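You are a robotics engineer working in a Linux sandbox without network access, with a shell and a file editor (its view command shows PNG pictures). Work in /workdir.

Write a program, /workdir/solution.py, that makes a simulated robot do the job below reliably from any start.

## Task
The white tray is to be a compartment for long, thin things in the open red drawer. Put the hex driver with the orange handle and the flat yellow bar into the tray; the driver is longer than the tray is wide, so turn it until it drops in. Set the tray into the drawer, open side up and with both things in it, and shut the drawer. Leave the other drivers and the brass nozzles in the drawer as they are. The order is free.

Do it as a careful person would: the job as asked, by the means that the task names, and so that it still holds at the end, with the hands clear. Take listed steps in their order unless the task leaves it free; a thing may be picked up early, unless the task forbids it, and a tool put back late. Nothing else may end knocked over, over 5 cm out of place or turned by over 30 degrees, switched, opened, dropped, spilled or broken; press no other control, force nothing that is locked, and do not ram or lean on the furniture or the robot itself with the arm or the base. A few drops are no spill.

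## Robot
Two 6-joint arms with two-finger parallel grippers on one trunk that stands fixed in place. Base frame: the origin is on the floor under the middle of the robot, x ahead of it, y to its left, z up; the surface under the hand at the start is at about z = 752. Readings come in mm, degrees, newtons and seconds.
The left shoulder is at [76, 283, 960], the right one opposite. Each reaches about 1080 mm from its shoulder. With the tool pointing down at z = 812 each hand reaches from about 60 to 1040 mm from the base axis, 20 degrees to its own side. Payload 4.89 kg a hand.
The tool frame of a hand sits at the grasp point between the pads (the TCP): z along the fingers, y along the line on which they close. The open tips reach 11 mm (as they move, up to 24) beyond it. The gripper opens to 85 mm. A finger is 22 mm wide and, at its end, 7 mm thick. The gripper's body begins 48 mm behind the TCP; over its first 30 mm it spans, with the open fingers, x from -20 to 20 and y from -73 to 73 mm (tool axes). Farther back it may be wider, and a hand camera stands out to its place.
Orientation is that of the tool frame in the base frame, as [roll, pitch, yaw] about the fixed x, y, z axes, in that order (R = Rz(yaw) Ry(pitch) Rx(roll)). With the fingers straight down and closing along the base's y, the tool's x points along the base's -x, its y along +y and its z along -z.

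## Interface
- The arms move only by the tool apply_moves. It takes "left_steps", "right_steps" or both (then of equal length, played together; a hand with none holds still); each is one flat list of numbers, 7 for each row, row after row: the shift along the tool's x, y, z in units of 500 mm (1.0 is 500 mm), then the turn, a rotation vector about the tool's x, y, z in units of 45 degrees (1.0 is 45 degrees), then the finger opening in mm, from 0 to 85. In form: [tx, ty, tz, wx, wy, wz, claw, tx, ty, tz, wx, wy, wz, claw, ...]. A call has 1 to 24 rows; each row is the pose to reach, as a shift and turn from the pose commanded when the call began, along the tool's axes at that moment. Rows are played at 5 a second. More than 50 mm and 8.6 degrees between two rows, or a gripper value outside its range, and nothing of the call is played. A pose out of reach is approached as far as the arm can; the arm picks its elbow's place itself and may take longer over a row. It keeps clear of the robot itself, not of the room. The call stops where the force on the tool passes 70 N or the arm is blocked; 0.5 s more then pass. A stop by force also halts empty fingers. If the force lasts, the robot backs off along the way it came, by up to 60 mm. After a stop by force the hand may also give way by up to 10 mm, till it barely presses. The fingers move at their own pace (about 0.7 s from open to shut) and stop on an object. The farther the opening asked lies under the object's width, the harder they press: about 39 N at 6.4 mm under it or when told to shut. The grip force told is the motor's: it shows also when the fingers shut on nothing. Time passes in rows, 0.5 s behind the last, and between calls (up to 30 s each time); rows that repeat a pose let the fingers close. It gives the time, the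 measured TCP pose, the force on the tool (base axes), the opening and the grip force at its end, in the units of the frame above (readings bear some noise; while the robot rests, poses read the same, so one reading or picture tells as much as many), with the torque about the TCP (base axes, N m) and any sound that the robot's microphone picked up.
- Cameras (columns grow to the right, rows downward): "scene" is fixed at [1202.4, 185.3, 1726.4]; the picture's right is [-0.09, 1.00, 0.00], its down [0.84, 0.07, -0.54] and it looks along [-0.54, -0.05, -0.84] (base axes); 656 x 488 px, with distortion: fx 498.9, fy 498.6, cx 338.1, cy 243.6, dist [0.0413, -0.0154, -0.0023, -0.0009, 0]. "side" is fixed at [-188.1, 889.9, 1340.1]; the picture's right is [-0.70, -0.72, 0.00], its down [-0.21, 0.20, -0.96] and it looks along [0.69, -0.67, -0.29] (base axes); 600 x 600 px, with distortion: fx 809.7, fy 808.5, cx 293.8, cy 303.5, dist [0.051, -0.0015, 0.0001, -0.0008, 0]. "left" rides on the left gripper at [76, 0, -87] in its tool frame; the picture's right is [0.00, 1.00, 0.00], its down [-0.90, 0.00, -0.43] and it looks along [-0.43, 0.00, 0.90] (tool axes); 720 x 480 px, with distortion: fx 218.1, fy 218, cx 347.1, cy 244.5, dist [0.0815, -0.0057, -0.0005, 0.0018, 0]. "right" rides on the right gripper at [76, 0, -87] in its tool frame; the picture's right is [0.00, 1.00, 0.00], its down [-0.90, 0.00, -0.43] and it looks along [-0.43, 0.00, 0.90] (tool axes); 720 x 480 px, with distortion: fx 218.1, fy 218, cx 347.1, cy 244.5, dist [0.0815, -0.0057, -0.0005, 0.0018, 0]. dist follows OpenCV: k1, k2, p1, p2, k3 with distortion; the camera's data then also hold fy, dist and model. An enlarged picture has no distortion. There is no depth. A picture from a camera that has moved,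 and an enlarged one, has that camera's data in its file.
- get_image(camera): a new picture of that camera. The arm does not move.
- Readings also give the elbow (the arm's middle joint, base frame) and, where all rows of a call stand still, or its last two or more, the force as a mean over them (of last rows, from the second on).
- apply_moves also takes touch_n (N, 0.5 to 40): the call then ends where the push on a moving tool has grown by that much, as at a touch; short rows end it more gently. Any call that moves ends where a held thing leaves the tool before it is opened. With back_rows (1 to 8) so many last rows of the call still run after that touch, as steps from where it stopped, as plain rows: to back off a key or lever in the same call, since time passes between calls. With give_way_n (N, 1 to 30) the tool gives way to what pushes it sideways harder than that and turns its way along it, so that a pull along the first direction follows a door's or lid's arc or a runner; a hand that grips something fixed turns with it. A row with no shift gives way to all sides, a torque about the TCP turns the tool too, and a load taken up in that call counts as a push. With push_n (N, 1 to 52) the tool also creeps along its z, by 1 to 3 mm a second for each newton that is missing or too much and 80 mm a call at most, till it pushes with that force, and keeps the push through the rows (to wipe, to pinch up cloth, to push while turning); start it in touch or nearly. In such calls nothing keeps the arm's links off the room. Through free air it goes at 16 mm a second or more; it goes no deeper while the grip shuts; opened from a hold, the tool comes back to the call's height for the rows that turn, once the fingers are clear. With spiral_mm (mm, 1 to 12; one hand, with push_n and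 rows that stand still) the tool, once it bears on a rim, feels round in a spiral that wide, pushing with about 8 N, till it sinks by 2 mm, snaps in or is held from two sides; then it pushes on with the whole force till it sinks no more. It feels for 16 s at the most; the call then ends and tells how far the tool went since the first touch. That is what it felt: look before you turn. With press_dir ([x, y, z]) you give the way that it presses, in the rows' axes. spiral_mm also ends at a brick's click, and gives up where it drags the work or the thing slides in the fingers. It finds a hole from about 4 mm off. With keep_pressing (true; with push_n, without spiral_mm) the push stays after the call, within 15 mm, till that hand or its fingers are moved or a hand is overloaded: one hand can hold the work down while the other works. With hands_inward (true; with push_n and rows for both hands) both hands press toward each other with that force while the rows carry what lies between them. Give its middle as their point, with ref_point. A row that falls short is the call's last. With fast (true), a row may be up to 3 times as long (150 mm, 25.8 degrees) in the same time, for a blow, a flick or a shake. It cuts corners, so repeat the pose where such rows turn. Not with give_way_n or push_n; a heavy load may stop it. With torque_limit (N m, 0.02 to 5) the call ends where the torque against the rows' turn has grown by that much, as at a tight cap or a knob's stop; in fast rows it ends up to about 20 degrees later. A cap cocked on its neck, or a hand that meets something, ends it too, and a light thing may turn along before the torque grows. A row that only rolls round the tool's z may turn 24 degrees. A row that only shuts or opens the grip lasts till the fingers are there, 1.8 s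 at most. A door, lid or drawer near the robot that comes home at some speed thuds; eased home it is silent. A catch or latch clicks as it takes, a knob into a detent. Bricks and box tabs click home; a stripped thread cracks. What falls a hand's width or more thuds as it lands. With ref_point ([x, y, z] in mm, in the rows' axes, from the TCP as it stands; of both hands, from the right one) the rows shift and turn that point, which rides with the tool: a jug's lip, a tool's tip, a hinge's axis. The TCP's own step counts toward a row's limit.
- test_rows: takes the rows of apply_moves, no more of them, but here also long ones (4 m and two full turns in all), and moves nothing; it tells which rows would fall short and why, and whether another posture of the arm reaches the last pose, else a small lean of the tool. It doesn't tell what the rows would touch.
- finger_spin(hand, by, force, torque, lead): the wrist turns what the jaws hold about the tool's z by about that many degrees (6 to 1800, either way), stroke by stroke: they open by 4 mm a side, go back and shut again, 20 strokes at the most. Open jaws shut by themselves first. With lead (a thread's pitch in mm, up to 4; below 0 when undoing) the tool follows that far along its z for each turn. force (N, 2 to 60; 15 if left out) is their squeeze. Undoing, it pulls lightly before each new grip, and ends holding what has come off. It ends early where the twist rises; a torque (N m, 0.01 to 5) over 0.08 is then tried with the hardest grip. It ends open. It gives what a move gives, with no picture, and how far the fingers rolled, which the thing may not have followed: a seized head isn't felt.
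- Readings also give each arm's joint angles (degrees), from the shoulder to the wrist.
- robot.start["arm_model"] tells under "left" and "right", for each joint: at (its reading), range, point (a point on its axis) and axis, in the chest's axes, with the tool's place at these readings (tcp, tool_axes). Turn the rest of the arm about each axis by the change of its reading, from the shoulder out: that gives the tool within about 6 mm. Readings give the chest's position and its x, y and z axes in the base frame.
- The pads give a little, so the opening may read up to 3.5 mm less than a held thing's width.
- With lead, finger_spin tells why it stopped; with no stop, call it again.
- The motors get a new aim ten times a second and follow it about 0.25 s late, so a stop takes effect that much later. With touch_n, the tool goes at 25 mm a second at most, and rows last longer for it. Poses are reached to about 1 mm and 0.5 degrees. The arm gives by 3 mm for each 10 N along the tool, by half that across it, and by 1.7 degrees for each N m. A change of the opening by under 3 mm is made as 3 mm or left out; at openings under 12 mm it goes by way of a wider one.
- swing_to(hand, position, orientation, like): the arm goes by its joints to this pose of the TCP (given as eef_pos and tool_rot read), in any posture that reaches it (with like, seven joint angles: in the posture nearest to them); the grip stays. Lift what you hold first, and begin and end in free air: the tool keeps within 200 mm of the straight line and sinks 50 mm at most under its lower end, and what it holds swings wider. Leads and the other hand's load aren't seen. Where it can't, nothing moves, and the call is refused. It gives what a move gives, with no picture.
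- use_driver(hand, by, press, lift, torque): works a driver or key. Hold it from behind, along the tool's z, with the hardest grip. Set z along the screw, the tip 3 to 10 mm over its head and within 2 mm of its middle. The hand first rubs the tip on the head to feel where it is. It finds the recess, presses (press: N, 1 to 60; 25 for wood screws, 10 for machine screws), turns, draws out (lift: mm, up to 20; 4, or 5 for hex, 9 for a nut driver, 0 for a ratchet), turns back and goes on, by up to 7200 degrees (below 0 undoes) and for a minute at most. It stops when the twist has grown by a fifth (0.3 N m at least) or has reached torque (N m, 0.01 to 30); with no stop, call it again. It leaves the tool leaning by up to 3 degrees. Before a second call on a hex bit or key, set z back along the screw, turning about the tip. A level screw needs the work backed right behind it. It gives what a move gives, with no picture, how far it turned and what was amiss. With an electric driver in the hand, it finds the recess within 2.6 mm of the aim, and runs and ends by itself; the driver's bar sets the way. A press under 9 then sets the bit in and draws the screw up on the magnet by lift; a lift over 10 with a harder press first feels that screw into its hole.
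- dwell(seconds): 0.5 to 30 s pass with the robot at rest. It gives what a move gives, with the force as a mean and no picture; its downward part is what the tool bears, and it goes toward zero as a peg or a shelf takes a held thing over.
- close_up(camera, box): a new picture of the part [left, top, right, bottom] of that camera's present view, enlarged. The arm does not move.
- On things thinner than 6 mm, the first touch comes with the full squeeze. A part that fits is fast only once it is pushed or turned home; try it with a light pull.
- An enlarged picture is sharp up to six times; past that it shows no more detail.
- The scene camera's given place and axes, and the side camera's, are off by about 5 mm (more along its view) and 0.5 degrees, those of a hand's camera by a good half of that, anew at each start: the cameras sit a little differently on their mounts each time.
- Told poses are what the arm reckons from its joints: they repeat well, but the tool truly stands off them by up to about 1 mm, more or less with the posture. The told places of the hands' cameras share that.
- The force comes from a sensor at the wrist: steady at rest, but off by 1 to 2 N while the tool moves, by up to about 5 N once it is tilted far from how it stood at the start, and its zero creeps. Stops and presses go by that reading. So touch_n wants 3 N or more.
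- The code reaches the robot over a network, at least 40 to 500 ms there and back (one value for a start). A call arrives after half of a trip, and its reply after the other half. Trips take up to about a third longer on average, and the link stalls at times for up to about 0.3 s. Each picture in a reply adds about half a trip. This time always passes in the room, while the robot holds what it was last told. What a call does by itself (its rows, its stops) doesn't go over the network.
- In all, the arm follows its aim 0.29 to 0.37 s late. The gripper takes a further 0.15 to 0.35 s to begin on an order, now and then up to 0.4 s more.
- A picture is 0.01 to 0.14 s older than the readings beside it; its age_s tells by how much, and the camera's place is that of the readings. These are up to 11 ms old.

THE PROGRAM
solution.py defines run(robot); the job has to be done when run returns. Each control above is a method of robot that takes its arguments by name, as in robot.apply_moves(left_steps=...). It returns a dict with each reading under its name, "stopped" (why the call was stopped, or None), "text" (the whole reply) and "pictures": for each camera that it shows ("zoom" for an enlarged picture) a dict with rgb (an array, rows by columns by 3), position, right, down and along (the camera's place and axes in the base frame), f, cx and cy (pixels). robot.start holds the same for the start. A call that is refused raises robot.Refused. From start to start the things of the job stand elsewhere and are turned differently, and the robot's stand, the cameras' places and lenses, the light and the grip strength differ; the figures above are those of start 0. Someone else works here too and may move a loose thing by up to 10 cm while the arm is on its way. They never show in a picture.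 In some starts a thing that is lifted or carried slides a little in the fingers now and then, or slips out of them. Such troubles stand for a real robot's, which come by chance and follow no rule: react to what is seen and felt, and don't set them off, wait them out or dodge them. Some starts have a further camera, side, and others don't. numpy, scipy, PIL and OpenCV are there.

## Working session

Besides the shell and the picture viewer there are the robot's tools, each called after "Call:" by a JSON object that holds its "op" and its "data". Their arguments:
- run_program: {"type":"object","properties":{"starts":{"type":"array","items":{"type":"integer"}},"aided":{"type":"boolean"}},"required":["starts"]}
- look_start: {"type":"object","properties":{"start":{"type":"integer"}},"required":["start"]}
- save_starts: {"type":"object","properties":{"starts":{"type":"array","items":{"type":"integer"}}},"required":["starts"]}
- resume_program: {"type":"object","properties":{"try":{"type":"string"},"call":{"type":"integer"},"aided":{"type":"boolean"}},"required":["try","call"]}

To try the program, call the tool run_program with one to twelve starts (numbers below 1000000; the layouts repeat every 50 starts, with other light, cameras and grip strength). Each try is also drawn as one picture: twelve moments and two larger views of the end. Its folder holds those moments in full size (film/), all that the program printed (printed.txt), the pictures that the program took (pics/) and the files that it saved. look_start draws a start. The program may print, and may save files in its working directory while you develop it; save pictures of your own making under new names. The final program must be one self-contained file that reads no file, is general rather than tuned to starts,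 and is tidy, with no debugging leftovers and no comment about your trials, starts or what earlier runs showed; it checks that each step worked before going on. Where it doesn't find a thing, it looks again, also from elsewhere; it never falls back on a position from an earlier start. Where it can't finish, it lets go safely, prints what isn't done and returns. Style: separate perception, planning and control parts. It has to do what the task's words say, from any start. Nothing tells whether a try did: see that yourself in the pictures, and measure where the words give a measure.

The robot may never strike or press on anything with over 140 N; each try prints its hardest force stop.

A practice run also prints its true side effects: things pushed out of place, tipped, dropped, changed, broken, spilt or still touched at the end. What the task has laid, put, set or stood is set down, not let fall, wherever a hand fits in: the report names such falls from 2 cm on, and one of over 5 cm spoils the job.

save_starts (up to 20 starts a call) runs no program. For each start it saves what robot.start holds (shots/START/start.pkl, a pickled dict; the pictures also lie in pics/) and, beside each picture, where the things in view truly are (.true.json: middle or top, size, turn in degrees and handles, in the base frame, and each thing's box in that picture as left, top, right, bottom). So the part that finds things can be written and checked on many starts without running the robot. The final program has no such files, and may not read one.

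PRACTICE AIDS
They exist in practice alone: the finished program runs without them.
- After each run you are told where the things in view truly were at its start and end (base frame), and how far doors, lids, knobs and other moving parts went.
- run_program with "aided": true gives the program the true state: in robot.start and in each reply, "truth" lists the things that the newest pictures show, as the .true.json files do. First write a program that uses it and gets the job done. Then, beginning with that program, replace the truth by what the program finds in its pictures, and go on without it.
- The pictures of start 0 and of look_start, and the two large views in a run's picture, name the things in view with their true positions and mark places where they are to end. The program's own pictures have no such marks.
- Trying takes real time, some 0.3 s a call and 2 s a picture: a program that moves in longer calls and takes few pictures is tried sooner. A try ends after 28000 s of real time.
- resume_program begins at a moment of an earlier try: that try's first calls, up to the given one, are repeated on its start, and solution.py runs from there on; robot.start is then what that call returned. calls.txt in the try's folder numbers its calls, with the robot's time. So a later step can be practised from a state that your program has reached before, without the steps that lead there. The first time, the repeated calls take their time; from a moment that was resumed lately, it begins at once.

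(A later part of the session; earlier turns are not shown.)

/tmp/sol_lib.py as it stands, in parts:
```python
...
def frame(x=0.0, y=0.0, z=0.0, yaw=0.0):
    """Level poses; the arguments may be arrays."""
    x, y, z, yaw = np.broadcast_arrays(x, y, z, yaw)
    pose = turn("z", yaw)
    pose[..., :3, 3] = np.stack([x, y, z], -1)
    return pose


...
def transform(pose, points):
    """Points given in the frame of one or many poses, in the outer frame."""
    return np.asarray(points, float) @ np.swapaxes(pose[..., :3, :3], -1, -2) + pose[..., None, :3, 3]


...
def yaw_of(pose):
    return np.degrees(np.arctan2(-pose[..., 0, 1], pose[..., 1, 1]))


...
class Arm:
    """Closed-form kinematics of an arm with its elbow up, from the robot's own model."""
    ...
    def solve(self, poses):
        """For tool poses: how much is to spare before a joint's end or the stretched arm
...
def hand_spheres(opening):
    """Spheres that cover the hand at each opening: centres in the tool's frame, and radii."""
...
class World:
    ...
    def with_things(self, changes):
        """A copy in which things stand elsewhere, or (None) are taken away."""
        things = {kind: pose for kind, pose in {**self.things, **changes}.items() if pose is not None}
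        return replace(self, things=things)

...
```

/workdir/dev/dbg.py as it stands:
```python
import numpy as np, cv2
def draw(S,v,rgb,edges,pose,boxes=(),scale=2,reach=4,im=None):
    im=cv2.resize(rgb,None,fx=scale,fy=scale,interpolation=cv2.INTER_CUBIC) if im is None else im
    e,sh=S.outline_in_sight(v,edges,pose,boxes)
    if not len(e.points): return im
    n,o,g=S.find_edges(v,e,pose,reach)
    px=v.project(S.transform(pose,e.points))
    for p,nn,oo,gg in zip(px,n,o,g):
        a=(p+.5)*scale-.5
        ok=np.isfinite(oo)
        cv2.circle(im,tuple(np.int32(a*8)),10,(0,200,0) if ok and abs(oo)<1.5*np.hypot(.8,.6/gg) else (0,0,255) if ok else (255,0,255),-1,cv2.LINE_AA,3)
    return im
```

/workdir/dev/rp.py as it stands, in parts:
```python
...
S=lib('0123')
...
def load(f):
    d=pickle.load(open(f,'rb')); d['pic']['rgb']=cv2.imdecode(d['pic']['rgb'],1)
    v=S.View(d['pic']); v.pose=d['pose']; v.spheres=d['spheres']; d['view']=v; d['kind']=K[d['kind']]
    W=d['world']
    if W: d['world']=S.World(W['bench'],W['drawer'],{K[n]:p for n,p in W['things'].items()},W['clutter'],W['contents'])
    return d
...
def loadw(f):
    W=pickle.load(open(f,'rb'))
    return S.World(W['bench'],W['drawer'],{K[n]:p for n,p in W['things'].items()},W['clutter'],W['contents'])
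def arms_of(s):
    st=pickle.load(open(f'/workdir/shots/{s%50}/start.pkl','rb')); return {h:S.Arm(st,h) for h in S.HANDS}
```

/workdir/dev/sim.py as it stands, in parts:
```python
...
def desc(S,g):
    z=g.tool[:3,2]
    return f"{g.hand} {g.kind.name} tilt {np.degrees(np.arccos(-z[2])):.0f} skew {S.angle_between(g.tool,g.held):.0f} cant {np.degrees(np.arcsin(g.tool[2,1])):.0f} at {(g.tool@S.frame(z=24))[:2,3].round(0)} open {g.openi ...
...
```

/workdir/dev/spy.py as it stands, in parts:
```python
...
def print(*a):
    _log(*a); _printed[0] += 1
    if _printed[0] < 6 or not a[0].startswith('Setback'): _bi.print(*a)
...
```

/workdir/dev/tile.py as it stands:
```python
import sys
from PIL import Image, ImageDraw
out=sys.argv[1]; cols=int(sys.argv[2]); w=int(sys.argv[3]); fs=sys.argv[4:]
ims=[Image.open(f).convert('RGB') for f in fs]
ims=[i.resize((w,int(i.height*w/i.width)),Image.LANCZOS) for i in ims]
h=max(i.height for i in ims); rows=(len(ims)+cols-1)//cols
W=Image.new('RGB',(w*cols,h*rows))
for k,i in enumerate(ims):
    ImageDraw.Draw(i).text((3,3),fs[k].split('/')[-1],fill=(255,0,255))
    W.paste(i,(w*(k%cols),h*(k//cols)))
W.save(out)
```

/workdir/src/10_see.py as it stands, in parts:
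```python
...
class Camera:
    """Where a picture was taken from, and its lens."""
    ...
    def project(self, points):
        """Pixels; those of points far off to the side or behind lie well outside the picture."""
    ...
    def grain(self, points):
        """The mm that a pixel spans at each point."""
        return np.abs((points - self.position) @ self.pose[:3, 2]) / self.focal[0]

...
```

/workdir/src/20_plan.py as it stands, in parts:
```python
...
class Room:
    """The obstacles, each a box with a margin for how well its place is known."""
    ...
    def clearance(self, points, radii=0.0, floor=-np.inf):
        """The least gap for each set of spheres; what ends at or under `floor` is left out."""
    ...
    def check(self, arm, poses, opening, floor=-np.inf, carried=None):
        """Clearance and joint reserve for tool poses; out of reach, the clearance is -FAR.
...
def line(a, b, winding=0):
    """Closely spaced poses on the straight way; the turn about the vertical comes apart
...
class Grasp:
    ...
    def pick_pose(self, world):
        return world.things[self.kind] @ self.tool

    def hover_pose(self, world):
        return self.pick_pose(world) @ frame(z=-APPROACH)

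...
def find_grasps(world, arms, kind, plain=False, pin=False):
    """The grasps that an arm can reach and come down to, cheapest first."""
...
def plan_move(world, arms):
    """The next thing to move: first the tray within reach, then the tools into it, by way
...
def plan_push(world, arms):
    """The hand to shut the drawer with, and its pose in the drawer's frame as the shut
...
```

```bash
cd /workdir; grep -av " settle \| shift \| search " runs/012_start6/log.txt | cut -c1-210; echo; grep -av " settle \| shift " runs/012_start9/log.txt | cut -c1-210 | awk '!/search/ || /bar/' | head -70; echo; grep -av " shift " runs/012_start26/log.txt | cut -c1-210
```

```text
   #0 drawer (array([324.9, 112.7]), 0.01)
   #0 bench [624.9 112.7]
   #3 drawer (array([324.5, 117. ]), 0.32)
   #3 drawer (array([324.8, 113.5]), 0.07)
   #3 bench [624.8 113.9]
   contents [(78, 121, -78, 77, 10), (268, 117, -76, 77, 10), (172, -26, 90, 4, 3), (172, -80, 90, 4, 4), (172, -117, 90, 4, 4), (171, -172, 90, 5, 4), (172, -209, 90, 6, 5)]
   clutter [(328, 557, 21, 15), (475, 558, 31, 27), (353, 451, 40, 15), (464, 458, 27, 26), (418, 360, 17, 16), (348, 298, 20, 17), (489, 271, 18, 15), (472, 111, 27, 13)]
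MOVE #11 t15.6 left driver -> tray tilt 0 skew 0 cant 0 at [-24.   0.] open 37 bal 1 cost 0
   #18 in hand driver [719.3 182.  943.9] yaw -0.8 tilt 0.1  ERR [ 0.3 -1.  -2.1] yaw 0.2 tt 0 moved [ 1.1 -0.2 -1.8]
   #20 in hand driver [737.   37.7 950.3] yaw 36.9 tilt 0.2  ERR [-0.1 -0.2 -0.7] yaw -0.1 tt 0 moved [-0.9  0.1  0.6]
   #22 t39.4 left [717.3, 22.4, 929.1] F [0.6, -0.6, 1.0] gap 19.2 ['stopped in row 3 (left hand): TOUCH']
   #22 lower True [ 0.  -0.4 -0.8]
MOVE #25 t42.9 left bar -> bench tilt 44 skew 0 cant 0 at [16. -8.] open 0 bal 0 cost 20
   draw from [ 885.  -174.7  900. ] to [ 805.2 -165.8  900. ] contact [ 891.2 -161.6  934.9]
   #29 t54.2 left [891.3, -161.8, 935.7] F [1.8, 0.3, 1.6] gap 0.0 ['stopped in row 9 (left hand): TOUCH']
   #30 t58.0 left [812.0, -151.9, 935.3] F [2.9, 0.1, 4.8] gap 0.0 []
MOVE #33 t61.0 right bar -> tray tilt 24 skew 0 cant 0 at [4. 0.] open 34 bal 1 cost 15
Setback: the fingers missed the bar.
MOVE #44 t84.8 right bar -> tray tilt 0 skew 0 cant 0 at [0. 0.] open 34 bal 1 cost 0
   #51 in hand bar [ 760.2 -107.9  939.8] yaw 28.5 tilt 0.3  ERR [ 0.2 -0.1 -1.2] yaw 0.5 tt 0 moved [-0.1 -0.1 -1.6]
   #53 in hand bar [712.3  71.9 942.5] yaw 37.7 tilt 0.4  ERR [ 1.6 -0.1 -2.5] yaw 0.7 tt 0 moved [ 1.   0.  -1.3]
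   #55 t104.5 right [710.9, 71.5, 928.9] F [0.5, -0.4, 1.5] gap 16.0 ['stopped in row 3 (right hand): TOUCH']
   #55 lower True [-0.3  0.2 -2.7]
MOVE #58 t108.1 right tray -> drawer tilt 0 skew 0 cant 0 at [  0. -58.] open 21 bal 1 cost 10
   #65 in hand tray [727.2  50.4 945.9] yaw 37.6 tilt 0.2  ERR [-0.2 -0.6 -0.1] yaw -0.4 tt 1 moved [-0.1 -0.2 -1. ]
   #67 in hand tray [497.3 233.9 798.9] yaw 101.9 tilt 0.1  ERR [-1.1 -0.1 -1.1] yaw -0.1 tt 1 moved [-0.5  0.5 -0.8]
   #69 t129.7 right [553.9, 246.2, 781.1] F [0.6, 0.0, 1.2] gap 2.8 ['stopped in row 3 (right hand): TOUCH']
   #69 lower True [-0.1  0.6 -1.3]
   #80 t165.5 right [609.1, 113.7, 865.3] F [-1.4, 0.5, 0.4] gap 0.0 ['stopped in row 8 (right hand): TOUCH']
Done: both things lie in the tray, the tray is in the drawer, and the drawer is shut.
calls 82 time 171.9 cpu 21

   #0 drawer (array([380.6, -31.8]), -0.17)
   #0 bench [675.6 -32.7]
   #3 drawer (array([377.5, -33. ]), -0.13)
   #3 drawer (array([380., -32.]), -0.16)
   #3 bench [676.  -32.9]
   contents [(76, 118, -78, 77, 10), (267, 113, -76, 77, 10), (169, -29, 89, 6, 6), (169, -82, 89, 6, 6), (169, -120, 89, 6, 6), (167, -174, 89, 7, 6), (169, -211, 89, 8, 6)]
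   #8 search bar [1044.  -109.6  905. ] yaw 173.8 tilt 0.0  ERR [ 1.2 -1.3  0. ] yaw -0.2 tt 0 sc 1.00 sh 1.00
   #12 search bar [1044.2 -110.4  905. ] yaw 174.3 tilt 0.0  ERR [ 0.8 -0.5  0. ] yaw 0.3 tt 0 sc 1.00 sh 0.73
   clutter [(438, 593, 30, 30), (317, 542, 71, 41), (423, 494, 26, 25), (384, 394, 23, 16), (313, 334, 25, 18), (457, 302, 26, 18), (469, 108, 26, 17)]
MOVE #12 t27.5 left tray -> bench tilt 24 skew 0 cant 0 at [ 11. -58.] open 21 bal 1 cost 23
   #20 in hand tray [989.8  26.3 944.9] yaw 166.9 tilt 0.0  ERR [-1.   0.5 -2.1] yaw -0.1 tt 0 moved [-1.   0.5 -2.3]
   #22 in hand tray [836.7 -37.3 946.9] yaw 166.6 tilt 0.3  ERR [-1.9  0.9 -1.1] yaw -0.4 tt 1 moved [-1.2 -0.3  0.2]
   #24 t55.8 left [826.4, 23.9, 931.5] F [-0.7, 0.2, 1.8] gap 2.7 ['stopped in row 3 (left hand): TOUCH']
   #24 lower True [-0.3 -0.2 -1.7]
MOVE #27 t59.2 left driver -> tray tilt 0 skew 0 cant 0 at [-24.   0.] open 37 bal 1 cost 0
   #34 in hand driver [820.3 317.9 944.6] yaw -1.3 tilt 0.8  ERR [ 0.3 -0.1 -1.4] yaw -0.3 tt 1 moved [-1.   0.1 -1.7]
   #36 in hand driver [838.7 -20.8 948.2] yaw -13.5 tilt 0.9  ERR [ 0.9 -0.6 -0.9] yaw -0.5 tt 1 moved [ 0.3 -0.2 -0. ]
   #38 t78.8 left [814.6, -14.7, 929.4] F [0.3, -0.3, 1.3] gap 19.1 ['stopped in row 3 (left hand): TOUCH']
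   #38 lower True [-0.6  0.5 -0.9]
MOVE #41 none
   #43 search bar none
   #48 search bar [1044.1 -110.8  905. ] yaw 174.2 tilt 0.0  ERR [ 1.  -0.1  0. ] yaw 0.2 tt 0 sc 0.99 sh 0.74
   clutter [(434, 590, 28, 28), (315, 515, 46, 40), (422, 489, 28, 28), (378, 393, 20, 17), (308, 332, 20, 18), (450, 301, 22, 17)]
Setback: no way was found to take the next thing.
MOVE #49 none
   #52 search bar none
   #58 search bar [1047.  -109.3  905. ] yaw 174.2 tilt 0.0  ERR [-1.8 -1.9  0. ] yaw 0.2 tt 0 sc 0.98 sh 0.93
   clutter [(434, 588, 30, 28), (315, 517, 48, 37), (422, 488, 30, 28), (380, 393, 17, 17), (309, 333, 18, 17), (449, 302, 21, 16), (470, 110, 27, 12)]
Setback: no way was found to take the next thing.
MOVE #59 none
   #63 search bar none
   #68 search bar none
   #70 search bar [1046.2 -111.7  905. ] yaw 174.1 tilt 0.0  ERR [-1.3  0.6  0. ] yaw 0.1 tt 0 sc 1.00 sh 1.00
   clutter [(323, 594, 16, 10), (324, 537, 25, 10), (318, 478, 32, 7), (425, 491, 30, 27), (383, 396, 17, 17), (312, 332, 18, 18), (452, 302, 26, 18), (472, 117, 16, 11)]
Setback: no way was found to take the next thing.
MOVE #71 none
   #74 search bar none
   #79 search bar [1044.3 -110.2  905. ] yaw 174.3 tilt 0.0  ERR [ 0.8 -0.8  0. ] yaw 0.3 tt 0 sc 1.00 sh 0.74
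   clutter [(433, 587, 30, 28), (313, 515, 46, 40), (422, 488, 30, 28), (378, 392, 20, 16), (308, 331, 20, 17), (448, 299, 22, 18)]
Setback: no way was found to take the next thing.
MOVE #80 none
   #83 search bar none
   #89 search bar [1046.5 -109.1  905. ] yaw 174.3 tilt 0.0  ERR [-1.3 -2.1  0. ] yaw 0.3 tt 0 sc 0.99 sh 0.91
   clutter [(434, 588, 30, 28), (315, 515, 46, 37), (422, 489, 28, 28), (379, 394, 18, 16), (309, 333, 18, 17), (450, 302, 22, 16), (470, 110, 27, 12)]
Setback: no way was found to take the next thing.
MOVE #90 none
   #94 search bar none
   #99 search bar none
   #101 search bar [1046.5 -111.9  905. ] yaw 174.0 tilt 0.0  ERR [-1.6  0.8  0. ] yaw 0.0 tt 0 sc 1.00 sh 1.00
   clutter [(326, 561, 50, 12), (318, 478, 32, 7), (427, 491, 32, 26), (383, 396, 17, 17), (310, 333, 17, 17), (452, 301, 26, 20), (474, 119, 11, 8)]
Setback: no way was found to take the next thing.
MOVE #102 none
   #105 search bar none
   #110 search bar [1044.5 -110.6  905. ] yaw 174.1 tilt 0.0  ERR [ 0.6 -0.3  0. ] yaw 0.1 tt 0 sc 1.00 sh 0.71
   clutter [(434, 588, 30, 28), (314, 509, 41, 38), (422, 488, 28, 27), (378, 393, 20, 17), (308, 332, 20, 18), (450, 299, 22, 18)]
Setback: no way was found to take the next thing.
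MOVE #111 none
   #114 search bar none
   #120 search bar [1046.9 -109.4  905. ] yaw 174.4 tilt 0.0  ERR [-1.8 -1.8  0. ] yaw 0.4 tt 0 sc 1.00 sh 0.89
   clutter [(433, 588, 30, 30), (315, 517, 48, 37), (422, 488, 30, 28), (380, 393, 17, 17), (309, 331, 18, 17), (450, 303, 22, 15), (470, 110, 27, 12)]
Setback: no way was found to take the next thing.
MOVE #121 none
   #125 search bar none
   #130 search bar none
   #132 search bar [1046.8 -112.1  905. ] yaw 174.0 tilt 0.0  ERR [-1.9  0.9  0. ] yaw 0.0 tt 0 sc 1.00 sh 1.00
   clutter [(323, 593, 15, 10), (424, 586, 10, 8), (325, 542, 26, 10), (325, 477, 25, 8), (424, 490, 31, 26), (380, 394, 17, 16), (312, 332, 18, 16), (450, 299, 25, 18), (469, 116, 16, 10)]
Setback: no way was found to take the next thing.
MOVE #133 t407.5 right bar -> bench tilt 56 skew 0 cant 0 at [37.  0.] open 0 bal 0 cost 50
   draw from [1044.5 -110.4  900. ] to [896.6 211.5 900. ] contact [ 988.  -105.   932.6]
   #138 t434.8 right [988.2, -104.7, 932.5] F [-3.0, -2.6, 2.4] gap 0.0 ['stopped in row 9 (right hand): TOUCH']

   #0 drawer (array([256.5,  67.1]), -0.03)
   #0 bench [574.5  66.9]
   #3 drawer (array([277.5,  69.6]), 0.17)
   #3 drawer (array([269.9,  67.9]), 0.07)
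   #3 bench [574.9  68.2]
   contents [(86, 120, -78, 77, 10), (277, 115, -76, 77, 10), (178, -27, -179, 6, 5), (179, -80, 90, 6, 5), (179, -118, 90, 6, 5), (177, -172, 90, 6, 6), (178, -208, 90, 8, 6)]
   #5 search tray [706.5  29.9 911. ] yaw 84.5 tilt 0.0  ERR [ 1.  -0.4  0. ] yaw 0.5 tt 0 sc 0.99 sh 1.00
   #6 settle tray [706.8  30.1 911. ] yaw 84.5 tilt 0.0  ERR [ 1.2 -0.7  0. ] yaw 0.5 tt 0 sc 1.00 sh 1.00
   #6 search driver [700.4 377.7 910. ] yaw -81.0 tilt 0.0  ERR [-0.6  0.5  0. ] yaw 0.0 tt 0 sc 1.00 sh 1.00
   #7 settle driver [700.5 377.4 910. ] yaw -80.9 tilt 0.0  ERR [-0.3  0.6  0. ] yaw 0.1 tt 0 sc 0.96 sh 1.00
   #7 search bar none
   #9 search tray [706.3  29.5 911. ] yaw 84.4 tilt 0.0  ERR [ 0.6 -0.2  0. ] yaw 0.4 tt 0 sc 1.00 sh 1.00
   #10 settle tray [705.6  29.8 911. ] yaw 84.6 tilt 0.0  ERR [0.7 0.5 0. ] yaw 0.6 tt 0 sc 1.00 sh 1.00
   #10 search driver none
   #10 search bar none
   #11 search bar none
   #12 search bar none
   #13 search bar none
   #14 search bar [ 800.5 -267.   905. ] yaw 70.4 tilt 0.0  ERR [ 6.5 -0.3  0. ] yaw 0.4 tt 0 sc 1.00 sh 0.98
   #17 search bar [ 797.8 -274.1  905. ] yaw 70.1 tilt 0.0  ERR [-1.1 -0.2  0. ] yaw 0.1 tt 0 sc 1.00 sh 0.80
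   #18 settle bar [ 798.2 -274.   905. ] yaw 70.4 tilt 0.0  ERR [-0.9 -0.6  0. ] yaw 0.4 tt 0 sc 0.96 sh 0.80
   clutter [(318, 401, 70, 40), (427, 349, 28, 28), (383, 252, 20, 16), (313, 188, 20, 17), (451, 162, 16, 13), (471, 107, 25, 12)]
MOVE #18 t30.1 left driver -> tray tilt 0 skew 0 cant 0 at [-24.   0.] open 37 bal 1 cost 0
   #21 settle driver [699.1 376.4 910. ] yaw -81.0 tilt 0.0  ERR [ 0.4 -0.9  0. ] yaw 0.0 tt 0 sc 0.96 sh 1.00
   #26 in hand driver [697.7 376.5 944.7] yaw -81.5 tilt 1.7  ERR [ 0.3 -1.4 -1.3] yaw 0.5 tt 1 moved [-0.5 -1.  -1.8]
   #27 t51.9 left [694.5, 255.4, 963.4] F [0.1, 0.3, 0.0] gap 0.0 ['stopped in row 6 (left hand): the held thing left the tool; the commanded pose is now the measured one']
Setback: the left hand did not get through (stopped in row 6 (left hand): the held thing left the tool; the commanded pose is now the measured one).
   #31 search driver [697.9 289.4 910. ] yaw -83.8 tilt 0.0  ERR [-0.3  0.9  0. ] yaw 0.2 tt 0 sc 0.99 sh 1.00
   #33 search driver [697.3 289.4 910. ] yaw -83.8 tilt 0.0  ERR [-0.4  0.3  0. ] yaw 0.2 tt 0 sc 1.00 sh 1.00
   #34 settle driver [697.5 289.4 910. ] yaw -83.8 tilt 0.0  ERR [-0.3  0.5  0. ] yaw 0.2 tt 0 sc 1.00 sh 1.00
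MOVE #34 t61.9 left driver -> tray tilt 0 skew 0 cant 0 at [-24.   0.] open 37 bal 1 cost 0
   #36 settle driver [696.9 288.6 910. ] yaw -83.8 tilt 0.0  ERR [ 0.4 -0.1  0. ] yaw 0.2 tt 0 sc 0.98 sh 1.00
   #41 in hand driver [696.9 288.1 944. ] yaw -83.9 tilt 1.0  ERR [ 0.9 -0.2 -2. ] yaw 0.1 tt 1 moved [-0.2 -0.1 -2.7]
   #43 in hand driver [689.4  29.8 946.8] yaw -95.2 tilt 1.2  ERR [ 1.2 -0.5 -2.2] yaw -0.2 tt 1 moved [ 1.   0.2 -0.3]
   #43 settle tray [705.9  28.5 911. ] yaw 84.4 tilt 0.0  ERR [-0.5  0.   0. ] yaw 0.4 tt 0 sc 1.00 sh 0.59
   #45 t83.3 left [691.8, 55.1, 929.4] F [-0.3, 0.2, 1.7] gap 19.2 ['stopped in row 3 (left hand): TOUCH']
   #45 lower True [ 0.3  0.3 -2.3]
   #48 settle tray [705.9  27.  911. ] yaw 84.6 tilt 0.0  ERR [-2.  -0.1  0. ] yaw -0.4 tt 0 sc 0.94 sh 0.68
   #48 settle driver [689.5  31.9 913. ] yaw -95.9 tilt 0.0  ERR [0.1 0.5 0. ] yaw 0.1 tt 0 sc 0.95 sh 1.00
MOVE #48 t86.8 left bar -> bench tilt 56 skew 24 cant -6 at [37. -3.] open 61 bal 0 cost 120
   #51 settle bar [ 797.8 -272.5  905. ] yaw 70.4 tilt 0.0  ERR [0.4 0.4 0. ] yaw 0.4 tt 0 sc 0.96 sh 0.80
   #58 t109.7 left [789.6, -158.7, 929.2] F [0.1, 0.5, -0.5] gap 16.7 ['stopped in row 2 (left hand): TOUCH']
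   #58 lower True [-0.2 -0.6  1.3]
   #61 settle bar [ 772.  -212.9  905. ] yaw 68.2 tilt 0.0  ERR [1.  0.4 0. ] yaw 0.2 tt 0 sc 0.99 sh 1.00
MOVE #61 t113.0 right bar -> tray tilt 12 skew 0 cant 0 at [12.  0.] open 34 bal 1 cost 19
   #64 settle bar [ 771.8 -213.6  905. ] yaw 68.1 tilt 0.0  ERR [0.3 0.3 0. ] yaw 0.1 tt 0 sc 0.92 sh 1.00
   #69 in hand bar [ 771.8 -213.5  939.7] yaw 68.0 tilt 0.9  ERR [ 0.3  0.4 -0.3] yaw -0.0 tt 0 moved [-0.3  0.5 -0.7]
   #71 in hand bar [730.1  23.9 943.3] yaw 84.7 tilt 0.3  ERR [-1.1  0.8 -1.7] yaw -0.3 tt 1 moved [-1.  -0.1 -0.7]
   #71 settle tray [705.5  29.5 911. ] yaw 84.3 tilt 0.0  ERR [0.4 0.5 0. ] yaw -0.7 tt 0 sc 0.97 sh 0.68
   #73 t139.3 right [732.8, 45.6, 930.8] F [-1.0, -1.0, 2.5] gap 16.0 ['stopped in row 3 (right hand): TOUCH']
   #73 lower True [ 0.1 -0.2 -0.9]
   #76 settle tray [705.4  29.6 911. ] yaw 84.4 tilt 0.0  ERR [0.6 0.6 0. ] yaw -0.6 tt 0 sc 1.00 sh 0.71
   #76 settle bar [730.5  28.  908. ] yaw 84.0 tilt 0.0  ERR [-0.1  0.5  0. ] yaw 0.0 tt 0 sc 0.91 sh 1.00
MOVE #76 t142.8 right tray -> drawer tilt 0 skew 0 cant 0 at [ 0. 58.] open 21 bal 1 cost 9
   #79 settle tray [706.9  28.5 911. ] yaw 84.4 tilt 0.0  ERR [-0.4 -1.   0. ] yaw -0.6 tt 0 sc 1.00 sh 0.79
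   #79 settle driver [690.4  32.5 913. ] yaw -96.0 tilt 0.0  ERR [-0.6  1.4  0. ] yaw 0.0 tt 0 sc 0.96 sh 0.60
   #79 settle bar [733.6  26.4 908. ] yaw 84.1 tilt 0.0  ERR [-1.4 -2.8  0. ] yaw 0.1 tt 0 sc 0.90 sh 1.00
   #84 in hand tray [708.1  28.8 946.9] yaw 84.6 tilt 0.3  ERR [-0.2 -0.2 -0.1] yaw -0.4 tt 0 moved [-0.4 -0.7  0.6]
   #86 in hand tray [457.3 171.4 798.5] yaw 101.9 tilt 0.3  ERR [-0.6 -0.1 -0.5] yaw -0.1 tt 1 moved [-0.1 -0.2 -1. ]
   #88 t169.3 right [399.3, 159.0, 780.2] F [-0.3, -0.2, 2.1] gap 2.9 ['stopped in row 3 (right hand): TOUCH']
   #88 lower True [ 0.7  0.  -0.9]
   #91 settle tray [457.4 171.7 763. ] yaw 102.3 tilt 0.0  ERR [-0.6 -1.3  0. ] yaw 0.3 tt 0 sc 1.00 sh 0.78
   #91 settle driver [440.3 170.1 765. ] yaw -77.7 tilt 0.0  ERR [-0.8  1.5  0. ] yaw 0.3 tt 0 sc 0.94 sh 0.60
   #91 settle bar [481.2 177.8 760. ] yaw 102.2 tilt 0.0  ERR [-1.2  0.1  0. ] yaw 0.2 tt 0 sc 0.96 sh 1.00
Setback: the left hand has no free way.
Setback: the left hand has no free way.
Setback: the left hand has no free way.
Setback: the left hand has no free way.
Setback: the left hand has no free way.
Setback: the left hand has no free way.
Setback: the left hand has no free way.
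Setback: the left hand has no free way.
Setback: the left hand has no free way.
Setback: the left hand has no free way.
Setback: the left hand has no free way.
Setback: the left hand has no free way.
Setback: the left hand has no free way.
Setback: the left hand has no free way.
Setback: the left hand has no free way.
Setback: the left hand has no free way.
Gave up: too many steps have failed. Not done: the drawer is not shut.
calls 92 time 177.7 cpu 28
```

View /workdir/runs/012_start26/film.png

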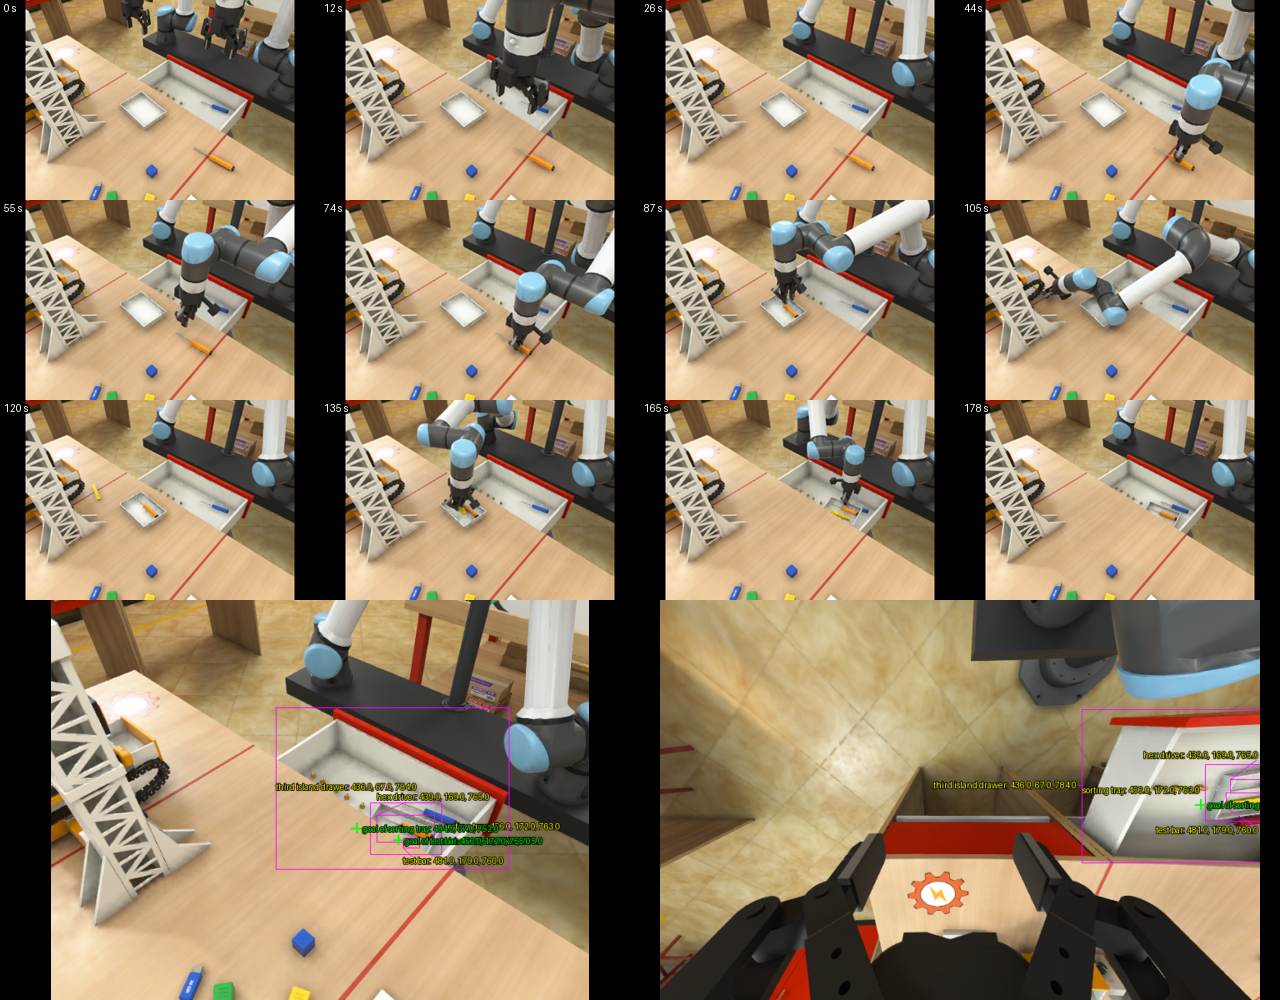

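```bash
cd /workdir/dev; tail -32 ../runs/012_start9/log.txt | grep -av " shift " | cut -c1-170 | head -5;  grep -a "MOVE\|draw from\|Setback" ../runs/012_start9/log.txt | tail -14 | cut -c1-170; python3 - <<'E'
from rp import *
w=loadw('../runs/012_start26/w076.pkl'); arms=arms_of(26)
print('drawer',w.drawer[:2,3])
hand,push=S.plan_push(w,arms); print(hand,push)
arm=arms[hand]; start=w.drawer@S.frame(-22)@push; goal=S.frame(z=70)@start
room=S.Room(w); park=S.frame(340,600,1150)@S.TOOL_DOWN
P=np.array([start,goal,S.frame(z=120)@start,S.frame(z=250)@start])
print(room.check(arm,P,85.),room.check(arm,P,0.),arm.solve(P)[1])
L=S.line(park,goal); print(room.check(arm,L,85.)[0],room.check(arm,L,85.)[1], arm.solve(L)[1])
w=loadw('../runs/012_start9/w041.pkl'); arms=arms_of(9)
g=S.find_grasps(w,arms,S.BAR); p=S.find_grasps(w,arms,S.BAR,pin=True); print(len(g),len(p))
from sim import desc
for x in p[:8]: print(desc(S,x))
w2=w.with_things({S.TRAY:None,S.DRIVER:None})
g=S.find_grasps(w2,arms,S.BAR); p=S.find_grasps(w2,arms,S.BAR,pin=True); print(len(g),len(p))
for x in p[:8]: print(desc(S,x))
print({k.name:(p[:2,3],S.yaw_of(p)) for k,p in w.things.items()})
E
```

```text
MOVE #207 t563.2 left tray -> drawer tilt 0 skew 0 cant 0 at [ 0. 58.] open 21 bal 1 cost 8
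   #208 t567.8 left [785.0, 44.8, 989.2] F [0.0, -0.5, -0.1] gap 20.7 ['hardest press of base, trunk or arm so far: 39 N']
   #209 settle tray [799.8  99.9 911. ] yaw 165.1 tilt 0.0  ERR [-0.1  1.2  0. ] yaw 0.1 tt 0 sc 0.98 sh 0.83
   #209 settle driver [794.4  84.4 913. ] yaw -15.4 tilt 0.0  ERR [ 0.5 -0.4  0. ] yaw -0.4 tt 0 sc 0.94 sh 1.00
   #209 settle bar [806.5 124.7 908. ] yaw 164.8 tilt 0.0  ERR [-0.5  0.1  0. ] yaw -0.2 tt 0 sc 1.00 sh 1.00
Setback: no way was found to take the next thing.
MOVE #102 none
Setback: no way was found to take the next thing.
MOVE #111 none
Setback: no way was found to take the next thing.
MOVE #121 none
Setback: no way was found to take the next thing.
MOVE #133 t407.5 right bar -> bench tilt 56 skew 0 cant 0 at [37.  0.] open 0 bal 0 cost 50
   draw from [1044.5 -110.4  900. ] to [896.6 211.5 900. ] contact [ 988.  -105.   932.6]
MOVE #145 t453.1 left bar -> tray tilt 35 skew 0 cant 0 at [-5.  0.] open 34 bal 1 cost 22
Setback: the tray cannot be seen where expected.
MOVE #175 t509.6 left driver -> tray tilt 12 skew 0 cant 0 at [-22.   0.] open 37 bal 1 cost 6
MOVE #193 t541.0 left bar -> tray tilt 12 skew 0 cant 0 at [-2.  0.] open 34 bal 1 cost 8
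MOVE #207 t563.2 left tray -> drawer tilt 0 skew 0 cant 0 at [ 0. 58.] open 21 bal 1 cost 8
drawer [269.9  67.9]
left [[ -0.9   0.    0.4 -19.2]
 [  0.    1.    0.  -30. ]
 [ -0.4   0.   -0.9 864.3]
 [  0.    0.    0.    1. ]]
(array([28.1, 31.2, 31.2, 31.2]), array([16.3, 21.2, 25.9, 37.1])) (array([23.1, 31.2, 31.2, 31.2]), array([16.3, 21.2, 25.9, 37.1])) [56.5 56.5 56.5 56.5]
[ 40.   40.   40.   40.   40.   40.   40.   40.   40.   40.   26.7  22.6  18.7  15.1 -40.  -40.  -40.  -40.  -40.  -40.  -40.  -40.  -40.  -40.  -40.  -40.  -40.  -40.  -40.  -40.  -40.  -40.  -40.
 -40.  -40.  -40.  -40.  -40.  -40.  -40.  -40.  -40.  -40.  -40.  -40.  -40.  -40.  -40.  -40.  -40.  -40.  -40.  -40.  -40.  -40.   40.   40.   40.   40.   40.   40.   40.   40.   40.   40.   40.
  40.   40.   40.   40.   40.   40.   40.   40.   40.   40.   36.4  31.2] [ 21.2  19.5  17.8  16.2  14.5  12.9  11.3   9.7   8.1   6.6   5.1   3.6   2.1   0.7  -0.7  -2.1  -3.4  -4.7  -6.   -7.2  -8.4  -9.5 -10.5 -11.5 -12.4 -13.3 -14.  -14.7 -15.3 -15.8 -16.2 -16.6 -16.8
 -16.9 -17.  -16.9 -16.7 -16.4 -16.1 -15.6 -15.  -14.4 -13.7 -12.9 -12.  -11.  -10.   -9.   -7.8  -6.7  -5.4  -4.2  -2.9  -1.5  -0.1   1.3   2.7   4.2   5.7   7.2   8.7  10.3  11.9  13.5  15.1  15.4
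  15.8  16.1  16.5  16.9  17.4  17.8  18.3  18.9  19.4  20.   20.6  21.2] [-56.5 -56.1 -55.8 -55.4 -55.  -54.5 -54.1 -53.6 -53.1 -52.6 -52.  -51.4 -50.8 -50.1 -49.4 -48.6 -47.8 -47.  -46.1 -45.1 -44.1 -43.  -41.9 -40.6 -39.3 -37.9 -36.5 -34.9 -33.3 -31.5 -29.7 -27.8 -25.8
 -23.7 -21.5 -19.3 -17.  -14.7 -12.3  -9.9  -7.4  -4.9  -2.5  -0.    2.5   4.9   7.3   9.6  12.   14.2  16.4  18.6  20.7  22.8  24.8  26.7  28.6  30.4  32.2  33.9  35.5  37.1  38.6  40.1  41.6  43.
  44.3  45.6  46.9  48.1  49.2  50.4  51.5  52.5  53.6  54.6  55.5  56.5]
0 10
right bar tilt 44 skew 0 cant 0 at [36.  4.] open 0 bal 0 cost 31
right bar tilt 44 skew 0 cant 0 at [35.  2.] open 0 bal 0 cost 32
right bar tilt 44 skew 0 cant 0 at [35.  2.] open 0 bal 0 cost 32
right bar tilt 56 skew 0 cant 0 at [38.  3.] open 0 bal 0 cost 36
right bar tilt 56 skew 0 cant 0 at [37.  2.] open 0 bal 0 cost 36
right bar tilt 44 skew 0 cant 0 at [36.  4.] open 0 bal 0 cost 37
right bar tilt 56 skew 0 cant 0 at [24.  2.] open 0 bal 0 cost 39
right bar tilt 56 skew 0 cant 0 at [37.  0.] open 0 bal 0 cost 44
1 10
right bar tilt 56 skew 0 cant 0 at [37.  2.] open 0 bal 0 cost 25
right bar tilt 56 skew 0 cant 0 at [38.  3.] open 0 bal 0 cost 28
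right bar tilt 44 skew 0 cant 0 at [36.  4.] open 0 bal 0 cost 31
right bar tilt 44 skew 0 cant 0 at [36.  4.] open 0 bal 0 cost 31
right bar tilt 56 skew 0 cant 0 at [25.  3.] open 0 bal 0 cost 31
right bar tilt 44 skew 0 cant 0 at [35.  2.] open 0 bal 0 cost 32
right bar tilt 44 skew 0 cant 0 at [35.  2.] open 0 bal 0 cost 32
left bar tilt 56 skew 0 cant 0 at [39.  4.] open 0 bal 0 cost 32
{'tray': (array([835.4, -37.6]), np.float64(166.5177493699062)), 'driver': (array([838.1, -19.4]), np.float64(-13.564405074743817)), 'bar': (array([1044.2, -108.5]), np.float64(174.04854881755324))}
```

```bash
cd /workdir; grep -a -A45 "MOVE #133" runs/012_start9/log.txt | grep -av " shift " | cut -c1-220; ls runs/012_start9/film runs/012_start9/pics | tr '\n' ' ' | cut -c1-1500
```

```text
MOVE #133 t407.5 right bar -> bench tilt 56 skew 0 cant 0 at [37.  0.] open 0 bal 0 cost 50
   #136 settle bar [1044.5 -110.4  905. ] yaw 174.6 tilt 0.0  ERR [ 0.6 -0.6  0. ] yaw 0.6 tt 0 sc 1.00 sh 0.84
   draw from [1044.5 -110.4  900. ] to [896.6 211.5 900. ] contact [ 988.  -105.   932.6]
   #138 t434.8 right [988.2, -104.7, 932.5] F [-3.0, -2.6, 2.4] gap 0.0 ['stopped in row 9 (right hand): TOUCH']
   #139 t439.8 right [938.7, 2.5, 932.5] F [-1.6, -3.5, 5.9] gap 0.0 []
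   #140 t444.8 right [890.3, 108.4, 923.4] F [-2.5, -1.9, 1.3] gap 0.0 ['the right forearm leant on something, up to 39 N', 'hardest press of base, trunk or arm so far: 39 N']
   #141 t449.8 right [840.0, 216.7, 922.7] F [-1.0, -4.3, 5.9] gap 0.0 ['the right forearm leant on something, up to 39 N', 'hardest press of base, trunk or arm so far: 39 N']
   #142 t451.1 right [839.0, 218.6, 928.3] F [-2.5, -2.3, 1.0] gap 0.0 ['hardest press of base, trunk or arm so far: 39 N']
   #143 t453.1 right [789.8, 223.7, 962.7] F [-2.6, -1.5, 1.5] gap 0.0 ['hardest press of base, trunk or arm so far: 39 N']
   #144 settle bar none
   #145 search bar [999.6   3.9 905. ] yaw 168.9 tilt 0.0  ERR [-0.4 -1.   0. ] yaw -0.1 tt 0 sc 1.00 sh 1.00
MOVE #145 t453.1 left bar -> tray tilt 35 skew 0 cant 0 at [-5.  0.] open 34 bal 1 cost 22
   #146 t459.0 right [563.2, -188.3, 1055.5] F [-0.4, -0.5, 0.6] gap 85.0 ['hardest press of base, trunk or arm so far: 39 N']
   #147 t463.0 right [340.3, -599.0, 1151.5] F [0.5, 0.0, 0.2] gap 85.0 ['hardest press of base, trunk or arm so far: 39 N']
   #148 t468.9 left [958.1, 13.5, 976.7] F [-1.4, 0.0, 1.4] gap 33.5 ['hardest press of base, trunk or arm so far: 39 N']
   #149 settle bar [999.8   3.3 905. ] yaw 168.7 tilt 0.0  ERR [-0.8 -0.4  0. ] yaw -0.3 tt 0 sc 1.00 sh 1.00
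   #150 t471.4 left [968.8, 8.9, 959.1] F [-1.0, 0.1, 1.3] gap 33.5 ['hardest press of base, trunk or arm so far: 39 N']
   #151 t473.8 left [991.8, 4.7, 927.6] F [-0.9, 0.4, 1.3] gap 33.5 ['hardest press of base, trunk or arm so far: 39 N']
   #152 t475.6 left [991.8, 4.8, 927.5] F [-1.2, 0.4, 1.6] gap 16.0 ['hardest press of base, trunk or arm so far: 39 N']
   #153 t477.3 left [991.1, 4.8, 964.0] F [-1.0, 0.3, 0.8] gap 16.0 ['hardest press of base, trunk or arm so far: 39 N']
   #154 in hand bar [999.3   3.8 941.1] yaw 168.8 tilt 0.3  ERR [-0.3  0.1  0.1] yaw -0.2 tt 0 moved [ 0.5 -0.6 -0.2]
   #155 t480.3 left [821.6, -59.4, 966.9] F [-1.1, 0.3, 0.9] gap 16.0 ['hardest press of base, trunk or arm so far: 39 N']
   #156 in hand bar [829.4 -61.3 944.4] yaw 166.7 tilt 0.4  ERR [-0.5  0.2 -0.6] yaw -0.3 tt 0 moved [0.2 0.6 0.3]
   #156 settle tray none
   #157 search tray none
   #158 t483.9 left [821.7, -58.7, 1096.4] F [-0.8, 0.3, 0.8] gap 16.0 ['hardest press of base, trunk or arm so far: 39 N']
   #159 search tray none
   #160 in hand bar [ 831.2  -61.  1073. ] yaw 166.8 tilt 0.3  ERR [-2.4  0.5 -1. ] yaw -0.2 tt 0 moved [-1.1  0.  -0.8]
   #161 t487.6 left [826.3, -87.3, 965.3] F [-0.8, 0.5, 1.3] gap 16.0 ['hardest press of base, trunk or arm so far: 39 N']
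   #162 in hand bar [834.6 -88.9 942. ] yaw 166.7 tilt 0.1  ERR [-0.6 -0.2 -1. ] yaw -0.3 tt 0 moved [ 1.4 -0.4  0.1]
   #163 t489.3 left [827.2, -86.7, 964.3] F [-1.2, 0.4, 1.3] gap 16.0 ['hardest press of base, trunk or arm so far: 39 N']
   #164 t491.9 left [828.2, -86.3, 927.7] F [-0.8, 0.5, 2.4] gap 16.0 ['hardest press of base, trunk or arm so far: 39 N', 'stopped in row 3 (left hand): TOUCH']
   #164 lower True [ 0.7  0.4 -0.6]
   #165 t493.6 left [828.2, -86.3, 927.7] F [-0.7, 0.2, 1.7] gap 23.8 ['hardest press of base, trunk or arm so far: 39 N']
   #166 t495.6 left [794.1, -78.1, 977.0] F [-0.8, 0.1, 0.9] gap 24.2 ['hardest press of base, trunk or arm so far: 39 N']
Setback: the tray cannot be seen where expected.
   #167 t498.8 left [770.3, -6.3, 1045.2] F [-0.6, 0.0, 0.7] gap 85.0 ['hardest press of base, trunk or arm so far: 39 N']
   #168 t502.2 left [814.6, 39.2, 1070.7] F [0.0, -0.9, -0.4] gap 85.0 ['hardest press of base, trunk or arm so far: 39 N']
   #169 search tray [799.5 100.5 911. ] yaw 164.9 tilt 0.0  ERR [0.3 0.6 0. ] yaw -0.1 tt 0 sc 1.00 sh 0.95
   #170 t505.5 left [819.6, 175.2, 1071.5] F [0.5, -0.6, -0.4] gap 85.0 ['hardest press of base, trunk or arm so far: 39 N']
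   #171 search tray [799.1 101.4 911. ] yaw 165.0 tilt 0.0  ERR [ 1.  -0.1  0. ] yaw -0.0 tt 0 sc 1.00 sh 1.00
   #172 settle tray [798.8 101.6 911. ] yaw 165.0 tilt 0.0  ERR [ 1.3 -0.3  0. ] yaw 0.0 tt 0 sc 1.00 sh 1.00
   #173 t509.6 left [796.7, -21.9, 1069.6] F [-0.3, -0.3, -0.4] gap 85.0 ['hardest press of base, trunk or arm so far: 39 N']
runs/012_start9/film: 00_0s.png 01_28s.png 02_53s.png 03_76s.png 04_113s.png 05_165s.png 06_206s.png 07_272s.png 08_346s.png 09_429s.png 10_530s.png 11_628s.png  runs/012_start9/pics: 000_left.json 000_left.png 000_right.json 000_right.png 000_scene.json 000_scene.png 000_side.json 000_side.png 004_right.json 004_right.png 008_left.json 008_left.png 009_zoom.json 009_zoom.png 010_zoom.json 010_zoom.png 011_zoom.json 011_zoom.png 015_right.json 015_right.png 020_zoom.json 020_zoom.png 027_zoom.json 027_zoom.png 029_zoom.json 029_zoom.png 036_zoom.json 036_zoom.png 038_zoom.json 038_zoom.png 045_zoom.json 045_zoom.png 047_zoom.json 047_zoom.png 054_zoom.json 054_zoom.png 057_left.json 057_left.png 061_right.json 061_right.png 062_zoom.json 062_zoom.png 064_zoom.json 064_zoom.png 065_zoom.json 065_zoom.png 069_left.json 069_left.png 074_right.json 074_right.png 075_zoom.json 075_zoom.png 077_zoom.json 077_zoom.png 078_zoom.json 078_zoom.png 083_left.json 083_left.png 087_right.json 087_right.png 088_zoom.json 088_zoom.png 089_zoom.json 089_zoom.png 092_right.json 092_right.png 093_zoom.json 093_zoom.png 097_left.json 097_left.png 101_right.json 101_right.png 102_zoom.json 102_zoom.png 103_zoom.json 103_zoom.png 104_zoom.json 104_zoom.png 108_left.json 108_left.png 113_right.json 113_right.png 114_zoom.json 114_zoom.png 115_zoom.json 115_zoom.png 116_zoom.json 116_zoom.png 121_left.json 121_left.png 125_right.json 125_right.png 126_zoom.json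 126_zoom.png 127_zoom.json 127_zoom.pn
```

```bash
cd /workdir/dev; grep -a "^13[6-9]\|^14[0-3]" ../runs/012_start9/calls.txt | cut -c1-200; python3 - <<'E'
from rp import *
from sim import desc
w=loadw('../runs/012_start9/w133.pkl'); arms=arms_of(9)
m=S.plan_move(w,arms); g=m.grasp; print(desc(S,g)); arm=arms[g.hand]
T=g.pick_pose(w); print(T)
L=S.line(T,S.frame(*(m.spots[0][0]-w.things[S.BAR])[:3,3])@T)[::4]
room=S.Room(w,without=(S.BAR,))
sp,roll,links=arm.solve(L)
print(room.check(arm,L,0.,900))
print(np.array([room.clearance(links[:,i:i+1],S.Arm.RADII[i:i+1]) for i in range(13)]))
print(links[5])
E
cd ..; python3 dev/tile.py v/a.png 1 900 runs/012_start9/film/09_429s.png
```

```text
136 429.0 s close_up
137 432.2 s apply_moves
138 434.8 s apply_moves
139 439.8 s apply_moves
140 444.8 s apply_moves
141 449.8 s apply_moves
142 451.1 s apply_moves
143 453.1 s apply_moves
right bar tilt 56 skew 0 cant 0 at [37.  0.] open 0 bal 0 cost 50
[[   0.6   -0.1    0.8  989.9]
 [  -0.1   -1.    -0.1 -106. ]
 [   0.8    0.    -0.6  932.6]
 [   0.     0.     0.     1. ]]
(array([ 0.9,  4.8,  3.9,  1.7, -1.9,  7.4, 19.5, 28.3, 37.9, 40. , 40. , 40. ]), array([ 2.1,  4.9,  7.8, 10.7, 13.8, 16.9, 20. , 23.2, 26.5, 24.2, 19.5, 13.4]))
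[[40.  40.  40.  40.  40.  40.  40.  40.  40.  40.  40.  40. ]
 [40.  40.  40.  40.  40.  40.  40.  40.  40.  40.  40.  40. ]
 [40.  40.  40.  40.  40.  40.  40.  40.  40.  40.  40.  40. ]
 [19.1 16.9 24.4 35.7 39.1 40.  40.  40.  40.  40.  40.  40. ]
 [ 6.1  4.8 16.4 18.5 19.9 23.7 29.5 37.  40.  40.  40.  40. ]
 [36.9 36.8 23.5 19.  25.1 34.9 40.  40.  40.  40.  40.  40. ]
 [34.9 35.3 35.8 36.4 23.8 16.9 20.8 28.3 37.9 40.  40.  40. ]
 [40.  40.  40.  40.  40.  40.  40.  40.  40.  40.  40.  40. ]
 [40.  40.  40.  40.  40.  40.  40.  40.  40.  40.  40.  40. ]
 [40.  40.  40.  40.  40.  40.  40.  40.  40.  40.  40.  40. ]
 [40.  40.  40.  40.  40.  40.  40.  40.  40.  40.  40.  40. ]
 [40.  40.  40.  40.  40.  40.  40.  40.  40.  40.  40.  40. ]
 [40.  40.  40.  40.  40.  40.  40.  40.  40.  40.  40.  40. ]]
[[ 723.7   58.3 1068. ]
 [ 703.    60.4 1081.9]
 [ 695.7   44.4 1028.9]
 [ 667.8   30.6  989.8]
 [ 653.8   23.7  970.2]
 [ 696.   -26.3  989.8]
 [ 724.1  -83.1  989.8]
 [ 659.5 -115.2 1020.4]
 [ 594.8 -147.2 1051.1]
 [ 530.2 -179.3 1081.7]
 [ 465.5 -211.3 1112.3]
 [ 400.8 -243.4 1143. ]
 [ 342.6 -126.  1143. ]]
```

View /workdir/v/a.png

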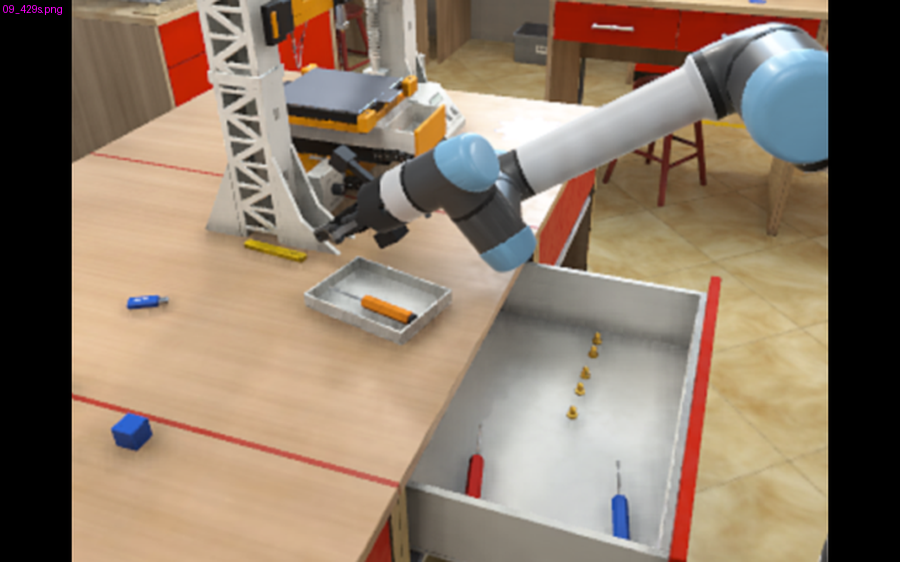

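```bash
cd /workdir/dev; python3 - <<'E'
from rp import *
import json
w=loadw('../runs/012_start9/w133.pkl'); arms=arms_of(9)
m=S.plan_move(w,arms); g=m.grasp; arm=arms[g.hand]; T=g.hover_pose(w)
print(arm.upper,arm.fore,arm.wrist,arm.tool,arm.offsets)
j=json.load(open('../runs/012_start9/pics/000_scene.json')); im=cv2.imread('../runs/012_start9/film/09_429s.png'); print(im.shape,j.keys())
j=j.get('camera',j); j['rgb']=im; c=S.Camera(j)
k=3; im=cv2.resize(im,None,fx=k,fy=k,interpolation=cv2.INTER_CUBIC)
cs,r=S.hand_spheres(np.array(0.)); P=np.vstack([S.transform(T,cs),arm.solve(T[None])[2][0]]); R=np.r_[r,S.Arm.RADII]
for p,rr in zip(P,R):
    if rr>12: cv2.circle(im,tuple(np.int32((c.project(p[None])[0]+.5)*k)),int(k*rr/c.grain(p[None])[0]),(0,255,0),1,cv2.LINE_AA)
cv2.imwrite('../v/a.png',im[:900,500:])
E
```

```text
425.0361752762858 392.0207517805003 99.99808000000006 242.12976000000015 [  0.  138.  138.    7.    7.  134.  133.9]
(400, 640, 3) dict_keys(['position', 'right', 'down', 'along', 'f', 'cx', 'cy', 'fy', 'dist', 'model', 'age_s'])
```

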